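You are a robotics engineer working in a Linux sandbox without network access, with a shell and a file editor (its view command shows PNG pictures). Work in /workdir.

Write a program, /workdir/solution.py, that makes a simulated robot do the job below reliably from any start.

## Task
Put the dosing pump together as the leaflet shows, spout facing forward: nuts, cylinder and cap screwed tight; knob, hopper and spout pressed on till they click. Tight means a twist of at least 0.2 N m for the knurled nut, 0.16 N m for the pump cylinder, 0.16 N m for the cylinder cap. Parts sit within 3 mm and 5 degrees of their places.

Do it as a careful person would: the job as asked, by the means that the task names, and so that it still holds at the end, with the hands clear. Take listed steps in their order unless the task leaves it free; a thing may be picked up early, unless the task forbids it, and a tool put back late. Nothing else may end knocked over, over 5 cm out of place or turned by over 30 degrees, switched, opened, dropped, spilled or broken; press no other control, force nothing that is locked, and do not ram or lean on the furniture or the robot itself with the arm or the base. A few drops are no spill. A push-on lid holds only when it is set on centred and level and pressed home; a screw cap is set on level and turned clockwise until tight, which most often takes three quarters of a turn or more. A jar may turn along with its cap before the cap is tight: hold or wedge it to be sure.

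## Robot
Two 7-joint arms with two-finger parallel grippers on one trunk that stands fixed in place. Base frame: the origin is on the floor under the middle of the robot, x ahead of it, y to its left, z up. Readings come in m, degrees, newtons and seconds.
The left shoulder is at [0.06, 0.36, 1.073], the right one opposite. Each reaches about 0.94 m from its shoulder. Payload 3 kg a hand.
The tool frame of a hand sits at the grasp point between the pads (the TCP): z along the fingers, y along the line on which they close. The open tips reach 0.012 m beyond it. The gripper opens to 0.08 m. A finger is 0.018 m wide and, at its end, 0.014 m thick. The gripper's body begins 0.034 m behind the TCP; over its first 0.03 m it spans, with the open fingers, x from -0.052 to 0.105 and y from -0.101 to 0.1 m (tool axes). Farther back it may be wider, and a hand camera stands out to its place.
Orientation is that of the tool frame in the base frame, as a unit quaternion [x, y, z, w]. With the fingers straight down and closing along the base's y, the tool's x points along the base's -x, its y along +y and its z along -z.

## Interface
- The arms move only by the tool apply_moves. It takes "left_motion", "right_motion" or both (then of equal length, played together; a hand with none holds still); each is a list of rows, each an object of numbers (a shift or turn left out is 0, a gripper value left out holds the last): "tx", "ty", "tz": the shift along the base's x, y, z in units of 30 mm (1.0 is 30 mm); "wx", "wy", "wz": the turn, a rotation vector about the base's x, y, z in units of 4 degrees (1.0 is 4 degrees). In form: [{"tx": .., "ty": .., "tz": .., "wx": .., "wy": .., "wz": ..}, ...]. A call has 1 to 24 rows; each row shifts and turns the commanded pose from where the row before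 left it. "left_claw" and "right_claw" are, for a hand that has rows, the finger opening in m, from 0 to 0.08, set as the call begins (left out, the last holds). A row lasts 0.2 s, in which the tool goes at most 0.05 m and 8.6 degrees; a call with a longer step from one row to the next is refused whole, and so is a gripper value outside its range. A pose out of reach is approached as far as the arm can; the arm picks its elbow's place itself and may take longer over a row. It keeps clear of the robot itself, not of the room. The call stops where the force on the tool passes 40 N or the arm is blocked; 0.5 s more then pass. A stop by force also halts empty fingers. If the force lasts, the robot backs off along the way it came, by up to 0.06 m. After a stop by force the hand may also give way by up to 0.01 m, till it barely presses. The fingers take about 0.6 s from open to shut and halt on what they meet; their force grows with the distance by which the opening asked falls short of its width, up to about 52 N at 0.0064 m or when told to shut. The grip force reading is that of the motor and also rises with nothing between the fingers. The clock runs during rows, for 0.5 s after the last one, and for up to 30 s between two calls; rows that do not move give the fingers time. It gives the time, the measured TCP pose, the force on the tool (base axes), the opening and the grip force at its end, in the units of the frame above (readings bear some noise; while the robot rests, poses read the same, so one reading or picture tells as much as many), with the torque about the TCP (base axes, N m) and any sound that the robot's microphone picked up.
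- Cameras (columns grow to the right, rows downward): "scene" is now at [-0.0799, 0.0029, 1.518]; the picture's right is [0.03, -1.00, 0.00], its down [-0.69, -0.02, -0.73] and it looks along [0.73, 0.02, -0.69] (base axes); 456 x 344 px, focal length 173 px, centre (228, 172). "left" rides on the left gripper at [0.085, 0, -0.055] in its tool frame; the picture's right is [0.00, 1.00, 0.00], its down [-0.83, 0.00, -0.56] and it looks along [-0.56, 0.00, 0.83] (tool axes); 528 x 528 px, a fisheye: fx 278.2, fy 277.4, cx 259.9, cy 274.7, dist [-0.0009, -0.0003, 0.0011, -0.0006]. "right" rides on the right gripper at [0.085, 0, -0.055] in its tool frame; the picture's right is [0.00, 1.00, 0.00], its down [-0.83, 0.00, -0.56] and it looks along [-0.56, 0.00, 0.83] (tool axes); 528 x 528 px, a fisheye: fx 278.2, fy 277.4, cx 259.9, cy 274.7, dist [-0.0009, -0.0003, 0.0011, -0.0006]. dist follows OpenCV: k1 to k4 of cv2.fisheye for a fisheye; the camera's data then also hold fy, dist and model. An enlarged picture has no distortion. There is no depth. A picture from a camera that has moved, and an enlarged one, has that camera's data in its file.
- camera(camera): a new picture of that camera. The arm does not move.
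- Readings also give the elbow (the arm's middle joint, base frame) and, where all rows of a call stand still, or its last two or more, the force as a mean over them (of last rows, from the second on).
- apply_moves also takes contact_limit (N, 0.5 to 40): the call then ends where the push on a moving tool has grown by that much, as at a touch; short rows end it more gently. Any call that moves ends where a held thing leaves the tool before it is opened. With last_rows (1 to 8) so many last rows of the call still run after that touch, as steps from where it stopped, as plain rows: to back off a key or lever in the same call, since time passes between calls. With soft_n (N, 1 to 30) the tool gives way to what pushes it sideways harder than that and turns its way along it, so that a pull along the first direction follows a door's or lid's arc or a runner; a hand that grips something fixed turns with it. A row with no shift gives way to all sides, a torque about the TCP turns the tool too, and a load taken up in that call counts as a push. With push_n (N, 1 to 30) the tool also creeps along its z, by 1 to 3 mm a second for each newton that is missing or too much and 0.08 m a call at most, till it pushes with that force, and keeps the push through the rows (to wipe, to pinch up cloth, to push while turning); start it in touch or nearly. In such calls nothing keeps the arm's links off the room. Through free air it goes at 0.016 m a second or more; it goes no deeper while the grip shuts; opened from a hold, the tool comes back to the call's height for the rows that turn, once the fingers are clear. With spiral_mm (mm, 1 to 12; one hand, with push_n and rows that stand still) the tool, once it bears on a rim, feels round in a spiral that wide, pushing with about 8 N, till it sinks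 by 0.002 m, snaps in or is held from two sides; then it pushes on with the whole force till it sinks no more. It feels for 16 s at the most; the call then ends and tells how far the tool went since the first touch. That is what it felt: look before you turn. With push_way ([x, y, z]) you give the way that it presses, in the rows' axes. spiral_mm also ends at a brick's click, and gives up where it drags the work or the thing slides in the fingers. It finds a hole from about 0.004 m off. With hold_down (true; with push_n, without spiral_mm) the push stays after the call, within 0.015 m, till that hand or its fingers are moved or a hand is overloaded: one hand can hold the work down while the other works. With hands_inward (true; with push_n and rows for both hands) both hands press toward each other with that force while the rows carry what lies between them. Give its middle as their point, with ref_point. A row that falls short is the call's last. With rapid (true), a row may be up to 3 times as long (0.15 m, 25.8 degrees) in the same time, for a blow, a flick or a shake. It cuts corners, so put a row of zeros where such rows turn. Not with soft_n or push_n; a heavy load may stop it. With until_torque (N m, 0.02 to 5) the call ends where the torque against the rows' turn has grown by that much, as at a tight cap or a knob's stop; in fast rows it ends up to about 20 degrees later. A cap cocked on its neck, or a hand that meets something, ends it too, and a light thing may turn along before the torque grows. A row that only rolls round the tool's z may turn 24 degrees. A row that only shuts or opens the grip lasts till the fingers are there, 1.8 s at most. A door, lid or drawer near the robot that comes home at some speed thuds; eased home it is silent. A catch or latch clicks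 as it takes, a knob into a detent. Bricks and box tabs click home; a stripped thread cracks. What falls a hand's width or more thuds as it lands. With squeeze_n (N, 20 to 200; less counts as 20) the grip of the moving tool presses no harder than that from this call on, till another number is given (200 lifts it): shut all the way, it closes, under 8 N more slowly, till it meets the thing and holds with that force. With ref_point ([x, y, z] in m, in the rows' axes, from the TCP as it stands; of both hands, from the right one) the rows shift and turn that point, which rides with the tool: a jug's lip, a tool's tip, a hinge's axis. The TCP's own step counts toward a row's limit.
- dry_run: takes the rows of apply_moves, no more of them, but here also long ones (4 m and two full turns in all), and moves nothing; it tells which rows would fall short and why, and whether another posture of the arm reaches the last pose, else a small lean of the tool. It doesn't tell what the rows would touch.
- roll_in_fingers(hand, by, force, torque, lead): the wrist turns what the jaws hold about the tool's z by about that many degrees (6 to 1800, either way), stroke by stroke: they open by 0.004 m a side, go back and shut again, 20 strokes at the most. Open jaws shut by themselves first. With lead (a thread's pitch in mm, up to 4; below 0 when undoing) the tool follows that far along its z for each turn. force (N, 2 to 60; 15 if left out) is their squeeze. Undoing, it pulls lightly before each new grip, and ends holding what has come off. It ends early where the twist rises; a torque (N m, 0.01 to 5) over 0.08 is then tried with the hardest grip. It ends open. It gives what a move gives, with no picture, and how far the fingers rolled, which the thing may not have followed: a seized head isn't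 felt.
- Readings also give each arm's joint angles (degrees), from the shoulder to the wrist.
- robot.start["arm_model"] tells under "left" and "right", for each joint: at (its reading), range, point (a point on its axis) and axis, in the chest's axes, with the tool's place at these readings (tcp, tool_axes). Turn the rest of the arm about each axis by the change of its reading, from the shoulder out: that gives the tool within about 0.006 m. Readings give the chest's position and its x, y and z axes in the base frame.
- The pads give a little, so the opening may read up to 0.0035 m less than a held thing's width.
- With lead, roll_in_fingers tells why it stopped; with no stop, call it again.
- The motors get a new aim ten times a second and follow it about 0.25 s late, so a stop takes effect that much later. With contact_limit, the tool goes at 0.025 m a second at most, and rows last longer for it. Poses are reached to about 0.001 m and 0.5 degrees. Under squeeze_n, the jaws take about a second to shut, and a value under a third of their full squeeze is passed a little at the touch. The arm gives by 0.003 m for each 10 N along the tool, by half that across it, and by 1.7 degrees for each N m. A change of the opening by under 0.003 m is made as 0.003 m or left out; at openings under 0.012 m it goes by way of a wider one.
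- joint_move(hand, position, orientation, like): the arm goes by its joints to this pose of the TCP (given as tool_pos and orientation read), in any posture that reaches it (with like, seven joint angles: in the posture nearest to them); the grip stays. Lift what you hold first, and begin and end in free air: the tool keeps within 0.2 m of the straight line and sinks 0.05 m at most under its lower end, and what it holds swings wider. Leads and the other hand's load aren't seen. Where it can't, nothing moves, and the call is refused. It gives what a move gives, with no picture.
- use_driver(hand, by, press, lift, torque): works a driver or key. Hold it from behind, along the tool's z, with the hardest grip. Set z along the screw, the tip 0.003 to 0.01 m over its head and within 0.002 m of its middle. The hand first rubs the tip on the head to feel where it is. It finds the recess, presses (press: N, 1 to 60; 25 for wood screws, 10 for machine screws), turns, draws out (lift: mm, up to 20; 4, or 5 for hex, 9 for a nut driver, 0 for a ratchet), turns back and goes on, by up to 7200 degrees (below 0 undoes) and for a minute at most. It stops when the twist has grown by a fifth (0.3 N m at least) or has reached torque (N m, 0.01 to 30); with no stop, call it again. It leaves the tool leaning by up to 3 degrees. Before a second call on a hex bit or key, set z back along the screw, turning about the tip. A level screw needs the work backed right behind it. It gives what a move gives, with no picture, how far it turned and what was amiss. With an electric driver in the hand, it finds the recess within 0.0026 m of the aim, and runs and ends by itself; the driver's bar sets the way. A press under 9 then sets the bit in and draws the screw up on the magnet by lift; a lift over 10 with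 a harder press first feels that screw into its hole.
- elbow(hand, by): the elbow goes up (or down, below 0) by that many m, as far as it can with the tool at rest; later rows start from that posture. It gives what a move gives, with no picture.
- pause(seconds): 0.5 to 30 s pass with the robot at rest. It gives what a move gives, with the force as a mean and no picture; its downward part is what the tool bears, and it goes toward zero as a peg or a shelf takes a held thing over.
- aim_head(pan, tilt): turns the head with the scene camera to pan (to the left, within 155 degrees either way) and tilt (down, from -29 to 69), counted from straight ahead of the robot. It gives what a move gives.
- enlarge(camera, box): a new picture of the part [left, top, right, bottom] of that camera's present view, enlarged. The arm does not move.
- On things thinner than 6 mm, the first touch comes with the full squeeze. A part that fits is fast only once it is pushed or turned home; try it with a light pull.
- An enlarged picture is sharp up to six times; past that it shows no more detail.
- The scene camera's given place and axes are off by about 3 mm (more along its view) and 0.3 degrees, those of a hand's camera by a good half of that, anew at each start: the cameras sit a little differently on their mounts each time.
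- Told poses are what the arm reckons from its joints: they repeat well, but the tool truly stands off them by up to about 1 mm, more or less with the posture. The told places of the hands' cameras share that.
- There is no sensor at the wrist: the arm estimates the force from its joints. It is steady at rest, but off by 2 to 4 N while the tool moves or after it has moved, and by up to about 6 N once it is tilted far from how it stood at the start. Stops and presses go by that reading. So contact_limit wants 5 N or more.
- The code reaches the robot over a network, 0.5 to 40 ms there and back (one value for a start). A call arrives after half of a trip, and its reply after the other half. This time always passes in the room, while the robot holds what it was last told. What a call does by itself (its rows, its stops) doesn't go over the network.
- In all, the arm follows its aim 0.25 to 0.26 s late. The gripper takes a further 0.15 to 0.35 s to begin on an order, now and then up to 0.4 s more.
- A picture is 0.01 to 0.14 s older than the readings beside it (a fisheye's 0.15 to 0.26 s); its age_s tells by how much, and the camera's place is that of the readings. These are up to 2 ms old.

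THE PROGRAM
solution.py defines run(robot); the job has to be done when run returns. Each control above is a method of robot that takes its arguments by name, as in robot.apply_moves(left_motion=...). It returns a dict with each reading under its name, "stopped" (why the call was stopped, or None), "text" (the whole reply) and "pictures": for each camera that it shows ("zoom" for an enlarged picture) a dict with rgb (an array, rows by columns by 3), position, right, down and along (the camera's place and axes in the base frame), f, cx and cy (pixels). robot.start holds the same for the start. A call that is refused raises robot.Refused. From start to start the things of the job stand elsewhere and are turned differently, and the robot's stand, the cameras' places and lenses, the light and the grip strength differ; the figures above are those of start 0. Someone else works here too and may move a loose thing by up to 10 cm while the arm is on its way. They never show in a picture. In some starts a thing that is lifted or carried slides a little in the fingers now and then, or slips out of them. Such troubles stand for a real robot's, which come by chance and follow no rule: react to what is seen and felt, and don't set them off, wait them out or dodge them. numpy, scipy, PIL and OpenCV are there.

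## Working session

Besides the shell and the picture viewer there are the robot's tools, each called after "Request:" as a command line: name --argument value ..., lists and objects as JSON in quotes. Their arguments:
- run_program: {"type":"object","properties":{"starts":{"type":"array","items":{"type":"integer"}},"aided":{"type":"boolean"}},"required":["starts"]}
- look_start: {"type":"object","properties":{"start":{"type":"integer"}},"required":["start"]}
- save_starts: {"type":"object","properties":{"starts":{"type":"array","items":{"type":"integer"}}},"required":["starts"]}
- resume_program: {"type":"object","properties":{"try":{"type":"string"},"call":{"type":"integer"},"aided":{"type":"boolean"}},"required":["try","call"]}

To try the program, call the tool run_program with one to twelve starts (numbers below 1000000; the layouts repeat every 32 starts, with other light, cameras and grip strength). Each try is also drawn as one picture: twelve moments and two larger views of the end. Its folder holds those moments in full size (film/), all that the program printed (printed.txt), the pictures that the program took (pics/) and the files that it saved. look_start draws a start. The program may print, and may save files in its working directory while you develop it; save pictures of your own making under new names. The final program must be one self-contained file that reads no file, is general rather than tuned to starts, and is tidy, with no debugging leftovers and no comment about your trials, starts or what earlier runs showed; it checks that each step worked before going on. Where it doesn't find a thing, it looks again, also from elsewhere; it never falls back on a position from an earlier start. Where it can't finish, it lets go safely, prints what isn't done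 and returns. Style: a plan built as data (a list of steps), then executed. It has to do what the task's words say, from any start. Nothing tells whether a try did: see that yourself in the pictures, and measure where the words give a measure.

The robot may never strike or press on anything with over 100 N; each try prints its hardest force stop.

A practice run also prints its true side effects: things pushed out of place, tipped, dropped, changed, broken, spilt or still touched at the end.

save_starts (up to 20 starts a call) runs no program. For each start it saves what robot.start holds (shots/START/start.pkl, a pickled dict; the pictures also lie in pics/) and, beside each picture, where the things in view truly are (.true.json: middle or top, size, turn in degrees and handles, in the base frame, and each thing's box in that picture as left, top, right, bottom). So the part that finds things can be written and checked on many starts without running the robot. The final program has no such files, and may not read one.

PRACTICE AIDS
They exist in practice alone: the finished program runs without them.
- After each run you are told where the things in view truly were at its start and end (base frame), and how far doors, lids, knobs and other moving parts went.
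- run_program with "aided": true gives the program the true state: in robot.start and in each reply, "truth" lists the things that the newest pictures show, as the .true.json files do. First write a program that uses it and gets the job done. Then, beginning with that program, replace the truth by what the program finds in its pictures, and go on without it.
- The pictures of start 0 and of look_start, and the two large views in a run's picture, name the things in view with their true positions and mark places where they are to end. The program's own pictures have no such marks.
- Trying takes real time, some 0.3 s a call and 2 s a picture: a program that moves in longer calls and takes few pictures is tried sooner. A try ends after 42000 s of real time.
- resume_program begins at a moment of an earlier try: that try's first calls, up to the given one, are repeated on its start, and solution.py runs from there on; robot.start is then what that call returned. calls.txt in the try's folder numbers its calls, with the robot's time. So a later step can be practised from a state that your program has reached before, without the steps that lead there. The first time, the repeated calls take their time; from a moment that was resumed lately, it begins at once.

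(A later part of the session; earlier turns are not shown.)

```bash
cd /workdir && sed -n 297,356p dev/p3_job.py; echo ......; sed -n 616,860p dev/p3_job.py
```

```text
        return detect_stray([picture.behind(screens) for picture in pictures], model, area, self.floor,
                            lambda pose: gaps(middle_of(model, pose)[None], posts) > 0, count)

    def suspects(self, kind):
        """What looks like a part of this kind from each of the lookouts."""
        model = MODELS[kind]
        for hand, area in self.lookouts(self.last_seen.get(kind, (0.76, 0.35 if model.length else -0.25))):
            sightings = [seen for picture, tile in self.tiles(hand, area, [model], model.size / 2 + 10 * MM)
                         for seen in self.detect_unknown([picture], model, tile, 2) if seen.proves(model, 0.4)]
            for _ in range(3):
                if sightings:
                    pose = best(sightings, "merit").pose
                    sightings = [seen for seen in sightings if apart(*map(partial(middle_of, model), (seen.pose, pose))) > 15 * MM]
                    yield Part(kind, pose, doubted=True)

    def examine(self, part):
        """Looks at a doubted part from two sides, and either measures it or forgets it."""
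        model, middle = part.model, middle_of(part.model, part.pose)
        hand, top = self.free_hand(middle), np.r_[middle[:2], self.floor(middle) + model.height + model.length / 3]
        poses = np.array([hand.within_reach(frame(top + over * MM * UP, pointing(yaw)))
                          for over in (45, 85, 130) for yaw in range(0, 360, 15)])
        costs = hand.drawbacks(poses, 0.08, self.posts(part), middle) + poses[:, 2, 3] / (30 * MM)
        pictures = []
        for _ in range(2):
            pose = poses[np.argmin(costs + np.abs(hand.roll(poses) - hand.wrist) / 150)]
            hand.travel(pose, claw=0.08)
            pictures.append(hand.closeup(middle + circle(8) * (model.size / 2 + 35 * MM)))
            costs += 3 * (1 + poses[:, :3, 0] @ pose[:3, 0]) ** 2
        self.loose.remove(part)
        seen = best(self.detect_unknown(pictures, model, around(middle, 30 * MM), 3), "merit")
        if seen.proves(model):
            plumb = tilt_of(seen.pose) < (1.5 if model.length else 5)
            self.loose.insert(0, Part(part.kind, erected(model, seen.pose) if plumb else seen.pose, stray=True))
            self.back = max(self.back, model.box(seen.pose, 0)[:, 0].max())

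    def find(self, kind):
        """A loose part of this kind. Doubts are cleared first, and while one is missing the table is searched."""
        for part in [part for part in self.loose if part.doubted]:
            self.last_seen[part.kind] = middle_of(part.model, part.pose)
            self.examine(part)
        suspects = self.suspects(kind)
        while self.missing(kind):
            suspect = next(suspects, None)
            if suspect is None:
                raise Lost(f"a {kind} is nowhere to be seen")
            self.loose.append(suspect)
            self.examine(suspect)
        return next(part for part in self.loose if part.kind == kind)

    def lose(self, kind, pose):
        """Notes that a part has gone from this pose, and may have fallen."""
        middle = middle_of(MODELS[kind], pose)
        below = resting(MODELS[kind], np.r_[middle[:2], self.floor(middle)], levelled(pose)[:3, :3])
        self.loose.insert(0, Part(kind, below, doubted=True))

    def fit_stand(self, picture, guess, without=None):
        """Fits the stand with what is on it, from a few turns of the guess."""
        model, spread = self.assembly(without), (5 * MM, 5 * MM, 0.3 * MM, 0.02, 0.02, 2)
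        return max((fit([picture], model, guess @ upright((0, 0, 0), yaw), spread, 6 * MM) for yaw in (0, -1.6, 1.6)),
                   key=lambda seen: seen.support)
......

def set_down(bench, hand):
    """Lets go of the hand's load on a free spot."""
    part, grip = hand.load.part, hand.load.grip
    _, goal = way_down(bench, hand, part, grip, free_spots(bench, hand, part))
    if goal is None:
        raise Setback(f"the {part.kind} can't be set down")
    above = raised(frame(place_of(goal), pointing(heading(goal))), 80 * MM)
    bench.use(hand).travel(above)
    hand.travel(raised(goal, 35 * MM))
    hand.move(raised(goal, -MM), contact_limit=8, still=1)
    if hand.pose[2, 3] > goal[2, 3] + 15 * MM:
        raise Setback(f"the {part.kind} met something on its way down")
    hand.load = None
    bench.loose.insert(0, Part(part.kind, hand.pose @ grip, doubted=True))
    hand.move(claw=hand.width + 12 * MM, still=1)
    clear = drawn_back(hand.aim, 20 * MM)
    hand.move(clear, raised(clear, 20 * MM + part.model.height), firmly=True)
    hand.travel(raised(frame(place_of(hand.aim), above[:3, :3]), 0))


def best_move(bench, part, posts, may_offer=False):
    """The best way to take a part up and to leave it better: the cost, the hand, its hold and what it then does."""
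    picks, options = [], [(np.inf, None, None, None)]
    for hand in [hand for hand in bench.hands if hand is not part.holder]:
        spots = free_spots(bench, hand, part)
        for holds in part.holds():
            poses = part.pose @ holds
            holds = holds[(poses[:, 2, 2] < -0.55) & (hand.reach_to_spare(poses) > 0)]
            if len(holds):
                costs = cost_of_taking(bench, hand, part, holds, posts)
                hold = holds[np.argmin(costs)]
                grip = grip_at(drawn_back(hold, shortfall(bench, part, hold[None])[0]), frame())
                picks.append((costs.min(), hand, hold, grip, spots))
                if may_offer:
                    options.append((costs.min() + cost_of_offering(part, grip), hand, hold, offer))
    for cost, hand, hold, grip, spots in sorted(picks, key=lambda pick: pick[0]):
        if cost + LAYING * part.lying < min(6 * HOPELESS, *(option[0] for option in options)):
            options.append((cost + way_down(bench, hand, part, grip, spots)[0], hand, hold, set_down))
    return min(options, key=lambda option: option[0])


def rearrange(bench, part):
    """Moves a part that can't be mounted from where it lies, or else what is in its way."""
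    cost, *way = best_move(bench, part, bench.posts(part), True)
    options = [(cost, part, *way)]
    for other in bench.loose if cost > 1.5 * HOPELESS and not part.holder else ():
        if other is not part and apart(place_of(other.pose), place_of(part.pose)) < 0.15:
            then = best_move(bench, part, bench.posts(part, other), True)[0]
            if then < cost - 15:
                first, *way = best_move(bench, other, bench.posts(other))
                options.append((first + then + 5, other, *way))
    cost, chosen, hand, hold, leave = min(options, key=lambda option: option[0])
    if cost > 8 * HOPELESS:
        part.doubted = True
        raise Setback(f"no hand gets at the {part.kind}")
    pick_up(bench, hand, chosen, hold)
    leave(bench, hand)


# ---------------------------------------------------------------- steps

class Survey:
    """Calibrates the cameras and finds the trays, the parts and the stand."""

    def __str__(self):
        return "finding the parts"

    def do(self, bench):
        for hand, plates in ((bench.right, False), (bench.left, True)):
            bench.use(hand).travel(frame((0.72, 0.39 if plates else -0.22, 1.02), pointing(0)), claw=0.08)
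            hand.calibrate()
            view = hand.view()
            bench.note_front(view)
            kinds = [kind for kind in GRIPS if bool(MODELS[kind].length) == plates]
            tray = bench.note_tray(hand.side, view)
            bench.note_parts(hand, kinds, tray)
            bench.note_rests(tray)
        bench.find_stand()
        corners = [MODELS["stand"].box(bench.stand, 0), MODELS["tray"].box(bench.trays["right"], 0)]
        bench.back = np.max(corners, (0, 1))[0] + 30 * MM


class BringNear:
    """Draws the stand by its studs to where the arms can work on it with the tool upright.

    Points of the table are complex numbers here. A stand that is pulled by one stud trails
    behind it like a cart, with TRAIL for its wheelbase."""
    TRAIL = 0.2
    SIDES = np.array([-1, 1])[:, None, None]
    WAYS = np.exp(1j * np.radians(np.arange(0, 360, 15)))[:, None]
    LENGTHS = np.arange(1, 11) * 0.02
    RIM = np.r_[np.add.outer((-60j, 60j), np.linspace(-120, 120, 13)).ravel(),
                np.add.outer((-120, 120), np.linspace(-40j, 40j, 5)).ravel()] * MM

    def __str__(self):
        return "bringing the stand within reach"

    def room(self, bench, centres, axes):
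        """How far the stand keeps from the trays, from parts outside them and from tipping over the table's edge."""
        rim = centres[..., None] + axes[..., None] * self.RIM
        strays = [post for part in bench.loose if part.pose[2, 3] < TRAY for post in part.posts()]
        return np.min([15 * MM + 3 * (rim.real.min(-1) - bench.front)]
                      + [outside(tray, rim).min(-1) for tray in bench.trays.values()]
                      + [np.abs(rim - flat(post)).min(-1) - post[2] for post in strays], 0)

    @staticmethod
    def awkwardness(bench, cover, centres, axes):
        """The cost of working on the stand there: for reach and for turning the cover to fit it."""
        left, right = bench.hands
        studs = np.max([np.abs(centres + u * MM * axes - flat(right.shoulder)) for u in (-STUD, STUD)], 0)
        rolls = [np.angle(axis / (centre - flat(left.shoulder)), deg=True) + 45
                 for centre, axis in ((centres, axes), (flat(place_of(cover)), flat(cover[:, 0])))]
        return (lack(-studs, -0.775, 5 * MM) + lack(-np.abs(centres - flat(left.shoulder)), -0.77, 5 * MM)
                + np.min([strain(rolls[0] + flip) + strain(rolls[1] + flip) for flip in (0, 180)], 0).clip(0, 14))

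    def pulls(self, bench, centre, axis):
        """Where each pull (by side, way and length) takes the stand, and what it costs."""
        end = axis * self.SIDES
        angle = np.angle(end / self.WAYS)
        after = self.WAYS * np.exp(2j * np.arctan(np.tan(angle / 2) * np.exp(-self.LENGTHS / self.TRAIL)))
        start = centre + STUD * MM * end
        finish = start + self.WAYS * self.LENGTHS
        centres, axes = finish - STUD * MM * after, after * self.SIDES
        wanted = min(15 * MM, self.room(bench, np.array(centre), np.array(axis)))
        tightest = np.minimum.accumulate(self.room(bench, centres, axes), -1)
        stretch = np.min([np.maximum(np.abs(start - flat(hand.shoulder)), np.abs(finish - flat(hand.shoulder)))
                          for hand in bench.hands], 0)
        cost = (3 + 8 * self.LENGTHS + lack(tightest, wanted, 4 * MM) + lack(-stretch, -0.785, 4 * MM)
                + lack(-np.abs(angle), -1.8, 0.2))
        return np.stack([centres, axes, cost], -1).reshape(-1, 3)

    def best_pull(self, bench):
        """The stud and the shift that begin the best way of up to three pulls; None if the stand may stay."""
        cover = bench.find("cover").pose
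        centre, axis = flat(place_of(bench.stand)), flat(bench.stand[:, 0])
        least, choice = self.awkwardness(bench, cover, centre, axis), None
        ends = self.pulls(bench, centre, axis)
        firsts = np.arange(len(ends))
        for pulls_left in (2, 1, 0):
            costs, awkward = ends[:, 2].real, self.awkwardness(bench, cover, ends[:, 0], ends[:, 1])
            index = np.argmin(costs + awkward)
            if costs[index] + awkward[index] < least:
                least, choice = costs[index] + awkward[index], firsts[index]
            order = [i for i in np.argsort(costs + 0.3 * np.sqrt(awkward))[:20000] if costs[i] + 3 < least]
            if not order or not pulls_left:
                break
            cells = np.round(ends[order, 0] / 0.025) + 1000 * np.round(np.angle(ends[order, 1]) / 0.2)
            order = np.array(order)[np.sort(np.unique(cells, return_index=True)[1])[:150]]
            ends = np.vstack([self.pulls(bench, *ends[i, :2]) + (0, 0, costs[i]) for i in order])
            firsts = np.repeat(firsts[order], len(ends) // len(order))
        if choice is None:
            return None
        side, way, length = np.unravel_index(choice, (2, len(self.WAYS), len(self.LENGTHS)))
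        shift = self.WAYS[way, 0] * self.LENGTHS[length]
        return STUD * self.SIDES[side, 0, 0], np.array([shift.real, shift.imag, 0])

    @staticmethod
    def pull(bench, u, shift):
        stud, posts = place_of(bench.site(u, 60)), bench.posts()
        posts = posts[np.linalg.norm(posts[:, :2] - stud[:2], axis=1) > MM]
        poses = np.array([frame(stud, pointing(yaw)) for yaw in range(0, 360, 10)])
        across = np.abs(poses[:, :3, 0] @ shift) / np.linalg.norm(shift)
        costs = np.array([np.max([hand.drawbacks(frame(share * shift) @ poses, 0.04, posts) for share in (0, 0.5, 1)], 0)
                          + 2 * across + np.abs(hand.roll(poses) - hand.wrist) / 200 + 2 * (hand is not bench.busy)
                          for hand in bench.hands])
        which, index = np.unravel_index(np.argmin(costs), costs.shape)
        hand = bench.use(bench.hands[which])
        hand.travel(raised(poses[index], 60 * MM), claw=0.04)
        bench.measure_stand(hand, stud + lattice((-60, 60), (-60, 60), (-46, 19)))
        grasp = frame(place_of(bench.site(u, 60)), poses[index, :3, :3])
        if hand.move(raised(grasp, 40 * MM), grasp, contact_limit=8):
            raise Setback("the fingers met something on the way to the stud")
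        hand.close_on(7.5 * MM, 200)
        hand.move(raised(grasp, 8 * MM), frame(shift + 8 * MM * UP) @ grasp, contact_limit=36)
        hand.move(frame((*hand.aim[:2, 3], grasp[2, 3]), grasp[:3, :3]), stride=4 * MM)
        hand.move(claw=0.04, still=1)
        bench.stand = frame(place_of(hand.pose) - place_of(grasp)) @ bench.stand
        hand.rise(45 * MM)

    def do(self, bench):
        for _ in range(6):
            pull = self.best_pull(bench)
            if pull is None:
                return
            self.pull(bench, *pull)
            bench.find_stand()


def best_of(bench, poses, width, posts, watched=None):
    """The hand, and which of these tool poses, with the fewest drawbacks."""
    costs = np.array([hand.drawbacks(poses, width, posts, watched) + np.abs(hand.roll(poses) - hand.wrist) / 100
                      + 5 * (hand is not bench.busy) for hand in bench.hands])
    which, index = np.unravel_index(np.argmin(costs), costs.shape)
    if costs.min() > 2 * HOPELESS:
        raise Setback("no hand gets there")
    return bench.use(bench.hands[which]), index


def hand_over(bench, part, height, width, above=35):
    """Brings a hand upright over a fitted part and measures the stand there.

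    Gives the hand, and its pose with the TCP on the part's axis at this height (mm) over the table."""
    u = part.pose[0, 3] / MM
    poses = np.array([frame(place_of(bench.site(u, height)), pointing(yaw)) for yaw in range(0, 360, 5)])
    hand, index = best_of(bench, poses, width, bench.posts(part), moved(bench.stand @ part.pose, UP * part.model.height))
    hand.travel(raised(poses[index], above * MM), claw=width)
    bench.measure_stand(hand, part.model.box(bench.stand @ part.pose, 18 * MM), without=part)
    return hand, frame(place_of(bench.site(u, height)), poses[index, :3, :3])


def push_down(bench, part, depths):
    """Pushes on a fitted part with the fingertips, by these further depths (mm) or till it clicks."""
    top = (part.pose[2, 3] + part.model.height) / MM
    hand, pose = hand_over(bench, part, top + 12, max(0, GRIPS[part.kind].width - 16) * MM)
    hand.settle(raised(pose, 12 * MM))
    hand.clicked, bias = False, hand.force
    hand.rise(-16 * MM, contact_limit=8)
    for depth in depths:
        giving = np.clip(hand.force - bias, -10, 10) * (0.15 * MM, 0.15 * MM, 0)
        if hand.clicked or hand.move(frame(giving - depth * MM * UP) @ hand.aim, stride=9 * MM, firmly=True):
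            break
    hand.move(frame((*hand.aim[:2, 3], pose[2, 3] + 35 * MM), hand.aim[:3, :3]), still=2)
    hand.resume_aim()
    return hand.clicked


class Align:
    """Turns a part about its axis till it faces the stand's front; once it has clicked, it won't turn."""

    def __str__(self):
        return "turning it to face forward"

    def do(self, bench, part):
        grip, holds = GRIPS[part.kind], np.vstack(part.holds())
        opening = part.opening(holds[0])
        for _ in range(0 if part.fast else 3):
            hand, index = best_of(bench, bench.stand @ part.pose @ holds, opening, bench.posts(part))
            hand.travel(raised(bench.stand @ part.pose @ holds[index], 40 * MM), claw=opening)
            seen, wanted = bench.inspect(hand, part), bench.stand @ part.pose
            error = 0 if seen is None else wrapped(yaw_of(seen) - yaw_of(wanted))
            if abs(error) < 2:
                return
            grasp = wanted @ upright((0, 0, 0), error) @ holds[index]
            hand.move(raised(grasp, 25 * MM))
```

```bash
cd /workdir && sed -n 860,1120p dev/p3_job.py
```

```text
            hand.move(raised(grasp, 25 * MM))
            if hand.move(grasp, contact_limit=8):
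                raise Setback(f"the fingers met something on the way to the {part.kind}")
            hand.close_on(grip.width * MM, grip.squeeze)
            hand.move(wanted @ holds[index], still=1)
            hand.move(claw=hand.width + 10 * MM, still=1)


class Press:
    """Presses a part on till it clicks."""

    def __str__(self):
        return "pressing it on"

    def do(self, bench, part):
        part.fast = part.fast or push_down(bench, part, (4, 4, 4, 3, 9))
        if not part.fast:
            raise Setback(f"the {part.kind} didn't click")


@dataclass
class Screw:
    """Runs a part down its thread in long strokes of the wrist, then tightens it to the torque."""
    height: float   # of the TCP over the table, mm
    degrees: float  # about how far it turns
    pitch: float
    torque: float
    STROKE = 264

    def __str__(self):
        return "screwing it tight"

    def do(self, bench, part):
        opening = (GRIPS[part.kind].width + 10) * MM
        hand, pose = hand_over(bench, part, self.height, opening)
        hand.move(raised(pose, 25 * MM))
        hand.settle(pose)
        back = hand.wrist - self.STROKE / 2
        for _ in range(int(self.degrees / self.STROKE) + 1):
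            hand.spin(back, claw=opening)
            back = -self.STROKE
            if hand.spin(self.STROKE, claw=0, squeeze_n=22, until_torque=0.45):
                break
        hand.spin(hand.wrist, claw=opening)
        tight = any(hand.screw_home(self.torque, self.pitch) for _ in range(3))
        hand.rise(40 * MM, claw=opening, still=2)
        hand.resume_aim()
        if not tight:
            raise Setback(f"the {part.kind} didn't come tight")


@dataclass
class Mount:
    """Brings a part to its place; heights are those of its foot over the table, in mm."""
    kind: str
    u: float        # its place along the stand
    entry: float    # where it meets what guides it
    release: float  # where it is let go
    home: float     # where it ends
    finish: tuple = ()  # what is done to it then
    pin: str = ""   # the pin that it is aimed at, if it goes over one
    slack: float = 2.5  # how far over its home it may stay

    def __str__(self):
        side = "" if self.u == 0 else " on the IN side" if self.u < 0 else " on the OUT side"
        return ", ".join([f"setting the {self.kind} in{side}", *map(str, self.finish)])

    def choose(self, bench, part):
        """The cost, the hand, its hold and the part's turn at its place that have the fewest drawbacks."""
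        grip, posts = GRIPS[self.kind], bench.posts(part)
        options = [(np.inf,)]
        for hand in [hand for hand in bench.hands if not part.fallen and hand is not part.holder]:
            for holds in part.holds():
                picks, places = part.pose @ holds, bench.site(self.u, self.release) @ holds
                if min(hand.reach_to_spare(picks).max(), hand.reach_to_spare(places).max()) < 0:
                    continue
                picking = cost_of_taking(bench, hand, part, holds, posts) + abs(lean_of(holds[0])) / 12
                placing = hand.drawbacks(places, (grip.width + 10) * MM, posts, place_of(bench.site(self.u, self.entry)))
                cost = picking[:, None] + placing + np.abs(hand.roll(picks)[:, None] - hand.roll(places)) / 100
                i, j = np.unravel_index(np.argmin(cost), cost.shape)
                options.append((cost[i, j], hand, holds[i], holds[j] @ inverse(holds[i])))
        return min(options, key=lambda option: option[0])

    def take(self, bench):
        for bearable in HOPELESS * np.array([1, 2, 2, 2, 2]):
            part = bench.find(self.kind)
            cost, *choice = self.choose(bench, part)
            if cost < bearable:
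                hand, hold, turning = choice
                pick_up(bench, hand, part, hold)
                hand.load.goal = frame((self.u * MM, 0, self.home * MM)) @ turning
                return hand
            rearrange(bench, part)
        raise Setback(f"no hand can take the {self.kind} to its place")

    def aim(self, bench, hand):
        """Carries the part over its place, and measures both; gives the part's pose at the entry."""
        load, model = hand.load, MODELS[self.kind]
        entry = raised(load.goal, (self.entry - self.home) * MM)
        hover = raised(bench.stand @ entry, 25 * MM)
        if model.length:
            hover = min((hover @ frame((0, side * 65 * MM, -8 * MM)) for side in (-1, 1)),
                        key=lambda pose: apart(place_of(pose), hand.shoulder))
        hand.travel(hover @ inverse(load.grip))
        bench.measure_load(hand)
        if model.length:
            picture = bench.measure_stand(hand, model.box(bench.site(0, 14), 30 * MM))
        else:
            picture = bench.measure_stand(hand, moved(bench.stand @ entry, lattice((-32, 32), (-32, 32), -8)))
        entry = bench.stand @ entry
        if self.pin:
            pin = min((bench.site(u, self.entry) for u in ((-STUD, STUD) if model.length else [self.u])),
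                      key=lambda pose: apart(place_of(pose), picture.eye))
            tip = fit([picture], group([PINS[self.pin]]), pin, (1.5 * MM, 1.5 * MM, 0.03 * MM, 0.3, 0.3, 1e-3), 2 * MM)
            if tip.support > 0.35:
                entry[:2, 3] += tip.pose[:2, 3] - pin[:2, 3]
        return entry

    def lower(self, bench, hand, pose, height):
        """Lowers the part from a pose to a height (mm), and wiggles it off what it catches on.

        Gives the pose into which its guides have led it, or None if it stays caught."""
        part, bottom, caught = hand.load.part, TABLE + height * MM, pose[2, 3]

        def tool_at(z):
            return frame((*pose[:2, 3], z), pose[:3, :3]) @ inverse(hand.load.grip)

        for radius, swinging in ((2, True), (2, False), (3, True), (3, False), (0, False)):
            hand.move(tool_at(bottom - 1.2 * MM), contact_limit=14 if part.model.length else 9, still=1)
            if part.model.length:
                bench.measure_load(hand)
            now = hand.pose @ hand.load.grip
            spine = moved(now, part.spine())
            highest, low_end = spine[:, 2].max(), spine[np.argmin(spine[:, 2])]
            if highest < caught - 1.5 * MM:
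                pose, caught = levelled(now), highest
            if highest < bottom + 1.8 * MM:
                return pose
            if radius:
                hand.move(tool_at(highest + 0.5 * MM), contact_limit=25)
                one_end_in = highest > low_end[2] + 2.5 * MM
                hand.wiggle(4 * MM, radius * MM, low_end if swinging and one_end_in else None, contact_limit=25)
        return None

    def set_in(self, bench):
        hand = bench.busy
        if hand.load and (hand.load.goal is None or hand.load.tries == 2):
            set_down(bench, hand)
        if not hand.load:
            hand = self.take(bench)
        hand.load.tries += 1
        entry, plate = self.aim(bench, hand), MODELS[self.kind].length > 0
        if plate:
            hand.move(raised(entry, 17 * MM) @ inverse(hand.load.grip))
        hand.settle(raised(entry, 4 * MM) @ inverse(hand.load.grip))
        hand.clicked, pose = False, entry
        for height in (*(STUD_STAGES if plate else ()), self.release):
            pose = self.lower(bench, hand, pose, height)
            if pose is None:
                hand.rise(entry[2, 3] + 8 * MM - (hand.pose @ hand.load.grip)[2, 3], contact_limit=25)
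                raise Setback(f"the {self.kind} didn't go in")
        part = Part(self.kind, hand.load.goal, hand.clicked)
        bench.fitted.append(part)
        hand.load = None
        hand.move(claw=hand.width + 10 * MM, still=1)
        hand.rise((110 if plate else 35) * MM, still=2)
        hand.resume_aim()
        return part

    def locate(self, bench, part, hand=None):
        """Where the part sits on the stand, at a second look if need be; if it isn't there, it counts as fallen."""
        for _ in range(2):
            hand = hand or hand_over(bench, part, self.entry + 30, 0.08, 70 if part.model.length else 0)[0]
            seen = bench.inspect(hand, part)
            if seen is not None:
                return seen
            bench.snags.append(hand.pose)
            hand = None
        bench.fitted.remove(part)
        bench.lose(self.kind, bench.stand @ part.pose)
        raise Setback(f"the {self.kind} is not at its place")

    def check(self, bench, part):
        """Makes sure that the part is at home; one that only has to be set in is else taken out again."""
        seen = self.locate(bench, part, bench.busy)
        if moved(seen, part.spine())[:, 2].max() > TABLE + (self.home + self.slack) * MM:
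            if not self.finish:
                bench.fitted.remove(part)
                bench.loose.insert(0, Part(self.kind, seen))
            raise Setback(f"the {self.kind} sits too high")
        if part.model.nozzle and abs(wrapped(yaw_of(seen) - yaw_of(bench.stand))) > 5:
            raise Setback(f"the {self.kind} doesn't face forward")

    def do(self, bench):
        part = next((part for part in bench.fitted if part.kind == self.kind and abs(part.pose[0, 3] - self.u * MM) < MM), None)
        if part is None:
            part = self.set_in(bench)
        else:
            self.locate(bench, part)
        for action in self.finish:
            action.do(bench, part)
        self.check(bench, part)


SCREW_NUT = Screw(height=84, degrees=2200, pitch=1.25, torque=0.3)
SCREW_CYLINDER = Screw(height=128, degrees=720, pitch=1.5, torque=0.25)
SCREW_CAP = Screw(height=144, degrees=720, pitch=1.5, torque=0.25)
PLAN = [
    Survey(),
    BringNear(),
    Mount("block", 0, entry=79, release=14, home=14, pin="stud"),
    Mount("seat", -PORT, entry=44, release=38, home=26),
    Mount("seat", PORT, entry=44, release=38, home=26),
    Mount("ball", -PORT, entry=47, release=47, home=32),
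    Mount("ball", PORT, entry=47, release=47, home=32),
    Mount("gasket", 0, entry=79, release=55.5, home=44, pin="stud", slack=9),
    Mount("cover", 0, entry=79, release=47, home=47, pin="stud"),
    Mount("nut", -STUD, entry=79, release=75, home=67, pin="stud", finish=(SCREW_NUT,)),
    Mount("nut", STUD, entry=79, release=75, home=67, pin="stud", finish=(SCREW_NUT,)),
    Mount("cylinder", 0, entry=67, release=61, home=57, finish=(SCREW_CYLINDER,)),
    Mount("piston", 0, entry=133, release=72, home=72),
    Mount("cap", 0, entry=172, release=128, home=124, pin="rod", finish=(SCREW_CAP,)),
    Mount("knob", 0, entry=172, release=165, home=164, pin="rod", finish=(Press(),)),
    Mount("hopper", -PORT, entry=67, release=58, home=57, finish=(Press(),)),
    Mount("spout", PORT, entry=67, release=58, home=57, finish=(Align(), Press())),
]
ATTEMPTS = 10


def carry_out(step, bench, refused):
    """Does a step, with further attempts after setbacks; tells whether it is done."""
    bench.snags.clear()
    for attempt in range(ATTEMPTS):
        try:
            if attempt:
                bench.recover()
            step.do(bench)
            return True
        except (Setback, refused) as trouble:
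            print(f"Setback in {step}: {trouble}")
        except Lost as trouble:
            print(f"Giving up {step}: {trouble}")
            break
    return False


def run(robot):
    bench = Bench(robot)
    remaining = list(PLAN)
    while remaining and carry_out(remaining[0], bench, robot.Refused):
        print(f"Done: {remaining.pop(0)}")
    for step in remaining:
        print(f"Not done: {step}")
    try:
        if remaining:
            bench.recover()
        if bench.busy and bench.busy.load:
            set_down(bench, bench.busy)
        bench.use(None)
    except (Setback, robot.Refused) as trouble:
        print(f"Not done: taking the hands away ({trouble})")
```

```bash
cd /workdir && cat dev/p2_arm.py
```

```text
# ---------------------------------------------------------------- the arms

DOWN = np.diag([-1.0, 1.0, -1.0])
ROW_KEYS = ("tx", "ty", "tz", "wx", "wy", "wz")
HOPELESS = 20.0  # drawbacks from which on a pose is not used


class Setback(Exception):
    """Something went wrong that another attempt may mend."""


class Lost(Exception):
    """A part can't be found anywhere."""


def pointing(yaw, lean=0.0):
    """The tool's rotation with the fingers down, leaning by lean toward the bearing yaw."""
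    return turn("z", yaw) @ turn("y", -lean) @ DOWN


def heading(poses):
    return np.degrees(np.arctan2(-poses[..., 0, 1], poses[..., 1, 1]))


def lean_of(pose):
    forward, _, upward = turn("z", -heading(pose)) @ pose[:3, 2]
    return float(np.degrees(np.arctan2(forward, -upward)))


def raised(pose, height):
    return frame(UP * height) @ pose


def drawn_back(poses, distance):
    """Tool poses, each moved backward along its fingers."""
    result = np.array(poses)
    result[..., :3, 3] -= np.asarray(distance)[..., None] * poses[..., :3, 2]
    return result


def difference(start, end):
    """The shift (m) and the rotation vector (degrees), in base axes, from one pose to another."""
    return end[:3, 3] - start[:3, 3], np.degrees(Rotation.from_matrix(end[:3, :3] @ start[:3, :3].T).as_rotvec())


def carried(poses, points):
    """The points as each of several poses carries them."""
    return np.einsum("nij,pj->npi", poses[:, :3, :3], points) + poses[:, None, :3, 3]


def finger_points(width):
    inner = width / 2 / MM
    return np.vstack([lattice((-9, 0, 9), np.outer((-1, 1), (inner, inner + 14 + 0.3 * (12 - z))), z)
                      for z in (12, -3, -18, -33)])


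@dataclass
class Gripper:
    """The fingers and the palm, as a shape that hides things from the hand's camera."""
    width: float

    def contains(self, points):
        x, y, z = np.moveaxis(points, -1, 0)
        depth = np.abs(y) - self.width / 2
        fingers = (np.abs(x) < 0.011) & (z < 0.013) & (depth > -0.0005) & (depth < 0.016 + 0.3 * (0.012 - z))
        return fingers | ((np.abs(x) < 0.023) & (np.abs(y) < 0.103) & (z < -0.033))


BODY_POINTS = np.vstack([lattice((-21, -10, 0, 10, 21), np.linspace(-101, 101, 21), -34),
                         lattice((-21, 21), np.linspace(-101, 101, 21), (-50, -66, -82, -100)),
                         lattice((-53, -40, -28), (-16, 0, 16), (-44, -80)),
                         lattice((35, 50, 68, 86, 105), (-15, 0, 15), (-40, -80)),
                         (circle(6)[:, None] * 48 - UP * np.array([[130], [190], [250]])).reshape(-1, 3) * MM])


def beside_and_above(points, posts):
    """How far points are from the sides, and over the tops, of upright posts (rows of x, y, radius, top)."""
    offsets = points[..., None, :] - posts[:, [0, 1, 3]]
    return np.hypot(offsets[..., 0], offsets[..., 1]) - posts[:, 2], offsets[..., 2]


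def gaps(points, posts):
    """How far each set of points keeps from the posts."""
    beside, above = beside_and_above(points, posts)
    apart_both_ways = (beside > 0) & (above > 0)
    return np.where(apart_both_ways, np.hypot(beside, above), np.maximum(beside, above)).min((-1, -2), initial=1.0)


def lack(value, wanted, unit):
    """A cost that grows with how far a value falls short of what is wanted."""
    return (np.maximum(wanted - value, 0) / unit) ** 2


def crowding(gap, wanted):
    """The cost of a tight spot; it rises steeply where things would collide."""
    return 16 * lack(gap, wanted, wanted) + lack(gap, -MM, 0.6 * MM)


def strain(roll):
    """The cost of a wrist that is turned this far from the middle of its range."""
    return lack(-np.abs(wrapped(roll)), -125, 6)


def resemblance(poses, snag):
    """The cost of tool poses that are like one in which something went wrong."""
    near = np.linalg.norm(poses[:, :2, 3] - snag[:2, 3], axis=1) < 30 * MM
    cosines = (poses[:, :3, :3] * snag[:3, :3]).sum(1)
    return near * (1.5 + 2.5 * cosines[:, 1] ** 12 + 2 * np.maximum(cosines[:, 0], 0) ** 12)


class Hand:
    """One arm with its gripper and camera; the bench tells what it has to keep clear of."""

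    def __init__(self, robot, side, bench):
        self.robot, self.side, self.bench = robot, side, bench
        self.sign = 1 if side == "left" else -1
        self.shoulder = np.array([0.06, 0.36 * self.sign, 1.073])
        self.clicked = False
        self.parked = True
        self.read(robot.start)
        self.aim = self.pose.copy()
        self.lens = Picture(robot.start["pictures"][side])
        self.camera = inverse(self.pose) @ self.lens.pose
        self.white = np.ones(3)
        self.load = None

    def read(self, reply):
        rotation = Rotation.from_quat(reply[f"{self.side}_orientation"]).as_matrix()
        self.pose = frame(reply[f"{self.side}_tool_pos"], rotation)
        self.force = np.array(reply[f"{self.side}_force"])
        self.width = reply[f"{self.side}_width"]
        self.wrist = self.sign * (reply[f"{self.side}_joint angles"][6] + 45)
        self.clicked |= "snap" in str(reply.get("heard"))
        return reply

    # ---- what the arm can do

    def easy_yaw(self, places):
        """The tool's yaw that leaves the wrist in the middle of its range."""
        offsets = places - self.shoulder
        return np.degrees(np.arctan2(offsets[..., 1], offsets[..., 0])) - 45 * self.sign

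    def roll(self, poses):
        return wrapped(heading(poses) - self.easy_yaw(poses[..., :3, 3]))

    def reach_to_spare(self, poses):
        along = poses[..., :3, 2]
        flange = poses[..., :3, 3] - 0.207 * along - self.shoulder
        return 0.719 - np.hypot((flange * along).sum(-1), np.linalg.norm(np.cross(flange, along), axis=-1) - 0.088)

    def forearm(self, poses):
        """For each tool pose, points on the axis of the joint at which the forearm ends."""
        along = poses[:, :3, 2]
        flange = poses[:, :3, 3] - 0.207 * along
        axis = np.cross(along, self.shoulder - flange)
        axis /= np.linalg.norm(axis, axis=1, keepdims=True)
        return (flange + 0.088 * np.cross(axis, along))[:, None] + axis[:, None] * [[-0.07], [0], [0.07]]

    def posts(self):
        """Upright posts that cover the gripper where it is."""
        points = moved(self.pose, np.vstack([BODY_POINTS, finger_points(self.width)]))
        return [(x, y, 4 * MM, z) for x, y, z in points[points[:, 2] > self.pose[2, 3]]]

    def within_reach(self, pose):
        """The pose, drawn in toward the shoulder as far as need be."""
        inward = (self.shoulder - place_of(pose)) * (1, 1, 0)
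        for _ in range(3):
            pose = frame(inward / np.linalg.norm(inward) * max(0, 4 * MM - self.reach_to_spare(pose))) @ pose
        return pose

    def drawbacks(self, poses, width, posts, watched=None):
        """A cost for each tool pose: for a stretched arm, a wrung wrist, tight spots, a blocked view, past setbacks."""
        body, forearm, outward = carried(poses, BODY_POINTS), self.forearm(poses), poses[:, :2, 3] - self.shoulder[:2]
        elbow_room = np.minimum(gaps(forearm, posts), self.bench.headroom(forearm)) - 55 * MM
        low, high = body.min((0, 1)), body.max((0, 1))
        posts = posts[(np.abs(posts[:, :2] - (low + high)[:2] / 2) < (high - low)[:2] / 2 + 0.04).all(1)]
        pointing_out = (poses[:, :2, 2] * outward).sum(1) / np.linalg.norm(outward, axis=1)
        lifted = raised(poses, np.clip(1.05 - poses[0, 2, 3], 0.05, 0.18))
        reach = np.minimum(self.reach_to_spare(poses), self.reach_to_spare(lifted) + 5 * MM)
        cost = (lack(reach, 16 * MM, 3.3 * MM) + strain(self.roll(poses)) + lack(-pointing_out, -0.65, 0.01)
                + 1.4 * crowding(gaps(body, posts), 10 * MM) + 3 * crowding(self.bench.headroom(body), 10 * MM)
                + 0.7 * crowding(gaps(carried(poses, finger_points(width)), posts), 5 * MM) + crowding(elbow_room, 15 * MM))
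        if watched is not None:
            eyes = (poses @ self.camera)[:, None, :3, 3] + 25 * MM * UP
            cost += 4 * (gaps(eyes + (watched - eyes) * np.linspace(0, 0.7, 12)[:, None], posts) < 3 * MM)
        return cost + sum(resemblance(poses, snag) for snag in self.bench.snags[-3:])

    # ---- moving

    def play(self, rows, claw=None, firmly=False, **options):
        """Plays rows and tells whether they were stopped; a stop that wasn't asked for is a setback."""
        may_stop = firmly or any(name in options for name in ("contact_limit", "until_torque", "push_n"))
        self.parked = False
        if claw is not None:
            options[f"{self.side}_claw"] = float(np.clip(claw, 0, 0.08))
        for first in range(0, len(rows), 24):
            reply = self.read(self.robot.apply_moves(**{f"{self.side}_motion": rows[first:first + 24]}, **options))
            stop = reply["stopped"] or ("the arm fell short" if "out of reach" in reply["text"] else None)
            if stop:
                self.aim = self.pose.copy()
                if not may_stop or "left the tool" in stop:
                    raise Setback(stop)
                return True
        return False

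    def move(self, *poses, stride=0.035, still=0, **options):
        """Goes through the poses on straight lines."""
        rows = []
        for pose in poses:
            shift, rotation = difference(self.aim, pose)
            count = max(1, int(np.ceil(max(np.linalg.norm(shift) / stride, np.linalg.norm(rotation) / 8.3))))
            marks = np.round(np.linspace(0 * shift, shift, count + 1), 4)  # the arm takes shifts to 0.1 mm
            rows += [dict(zip(ROW_KEYS, np.r_[step / 0.03, rotation / 4 / count].tolist()))
                     for step in np.diff(marks, axis=0)]
            self.aim = frame(place_of(self.aim) + marks[-1], pose[:3, :3])
        return self.play(rows + [{}] * still, **options)

    def rise(self, height, **options):
        return self.move(raised(self.aim, height), **options)

    def wiggle(self, depth, radius, pivot=None, **options):
        """Goes down by depth on a star-shaped path, so that what bears on a rim slips off it.

        With a pivot, the tool mostly swings to and fro about that point."""
        start, count, corners = self.aim, 12, []
        for k in range(1, count):
            offset = turn("z", 154 * k) @ (radius, 0, 0)
            change = frame(offset)
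            if pivot is not None:
                change = upright(pivot + 0.3 * offset, np.degrees(offset[0] / apart(pivot, start[:, 3]))) @ frame(-pivot)
            corners.append(raised(change @ start, -depth * k / count))
        return self.move(*corners, raised(start, -depth), stride=1.1 * radius, **options)

    def spin(self, degrees, **options):
        """Sets the fingers, then turns the upright tool clockwise about itself."""
        count = max(1, int(np.ceil(abs(degrees) / 24)))
        self.aim = frame(place_of(self.aim), turn("z", -degrees) @ self.aim[:3, :3])
        return self.play([{}] + [{"wz": float(-degrees / count / 4)}] * count, **options)

    def resume_aim(self):
        """At rest in free air: takes the measured pose for the commanded one if the two have come apart."""
        shift, rotation = difference(self.aim, self.pose)
        if np.linalg.norm(shift) > 1.5 * MM or np.linalg.norm(rotation) > 0.9:
            self.aim = self.pose.copy()

    def route(self, goal, count):
        """Poses straight across from the present aim to the goal, at no height, that keep the wrist in range."""
        ends = [np.r_[pose[:2, 3], 0, self.roll(pose), lean_of(pose)] for pose in (self.aim, goal)]
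        return np.array([frame(way[:3], pointing(self.easy_yaw(way[:3]) + way[3], way[4]))
                         for way in np.linspace(*ends, count)])

    def travel(self, goal, **options):
        """Goes up as far as need be, across and down to the goal, and comes to rest there."""
        points = [BODY_POINTS, finger_points(max(self.width, options.get("claw", 0)))]
        if self.load:
            points.append(moved(self.load.grip, self.load.part.hull()))
        points = carried(self.route(goal, 24), np.vstack(points))
        beside, above = beside_and_above(points, self.bench.posts())
        height = max(TABLE + 50 * MM - points[..., 2].min(), 15 * MM - above[beside < 15 * MM].min(initial=1.0))
        heights = np.maximum(np.linspace(self.aim[2, 3], goal[2, 3], 4), height)
        stations = [self.within_reach(raised(pose, z)) for pose, z in zip(self.route(goal, 4), heights)]
        first = 0 if height > self.aim[2, 3] + 4 * MM else 1
        last = 4 if height > goal[2, 3] + 4 * MM else 3
        self.move(*stations[first:last], self.within_reach(goal), still=2, **options)
        self.resume_aim()

    def park(self):
        """Leaves the room over the table."""
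        place = np.array([0.5, 0.42 * self.sign, 1.0])
        self.travel(frame(place, pointing(self.easy_yaw(place) + np.clip(self.roll(self.aim), -90, 90))))
        self.parked = True

    def settle(self, goal):
        """Goes to a near pose as exactly as the arm can."""
        self.move(goal, stride=0.015, still=1)
        shift, rotation = difference(self.pose, goal)
        if np.linalg.norm(shift) > 1.0 * MM or np.linalg.norm(rotation) > 0.4:
            self.aim = frame(place_of(goal) - 0.7 * shift, Rotation.from_rotvec(-0.7 * rotation, True).as_matrix() @ goal[:3, :3])
            self.move(goal, still=1)

    def screw_home(self, torque, pitch):
        """Screws on what is between the fingers; tells whether the twist rose to the torque."""
        reply = self.read(self.robot.roll_in_fingers(hand=self.side, by=900, force=40, torque=torque, lead=pitch))
        self.aim = self.pose.copy()
        return "torque asked for" in (reply["stopped"] or "")

    def close_on(self, width, squeeze, slack=2.5 * MM):
        self.move(claw=0, still=2, squeeze_n=squeeze)
        if not -2.5 * MM < self.width - width < slack:
            raise Setback(f"the jaws shut to {self.width / MM:.0f} mm instead of {width / MM:.0f} mm")

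    # ---- seeing

    def picture(self, data):
        return Picture(data, self.pose @ self.camera, self.white).behind([Placed(Gripper(self.width), self.pose)])

    def view(self):
        """The camera's whole view."""
        return self.picture(self.robot.camera(camera=self.side)["pictures"][self.side])

    def closeup(self, points):
        """An enlarged picture that takes in these points."""
        pixels = self.lens.project(points, self.pose @ self.camera)
        low, high = pixels.min(0), pixels.max(0)
        half = float(np.clip((high - low).max() / 2, 44, 190))
        middle = np.clip((low + high) / 2, half + 1, 527 - half)
        box = [int(round(v)) for v in (*(middle - half), *(middle + half))]
        return self.picture(self.robot.enlarge(camera=self.side, box=box)["pictures"]["zoom"])

    def calibrate(self):
        """Takes the white from the table top, and the camera's seat from where it shows the open fingertips."""
        self.white = np.ones(3)
        view = self.view()
        plan, shown = view.plan(np.arange(0.58, 0.9, 4 * MM), view.eye[1] + np.arange(-0.3, 0.3, 4 * MM), TABLE)
        brightness = plan[shown].sum(1)
        self.white = np.median(plan[shown][brightness > np.median(brightness)], 0)
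        picture = self.closeup(moved(self.pose, lattice(9, (-60, 60), (-10, 15))))
        picture.screens = []
        seen = best(fit([picture], fingertips(self.width), frame(depth * picture.pose[:3, 2]) @ self.pose,
                        [3 * MM] * 3 + [0.15] * 3, slide=7 * MM) for depth in np.arange(-10, 11, 2) * MM)
        if seen.score > 0.5:
            self.camera = inverse(seen.pose) @ picture.pose
```

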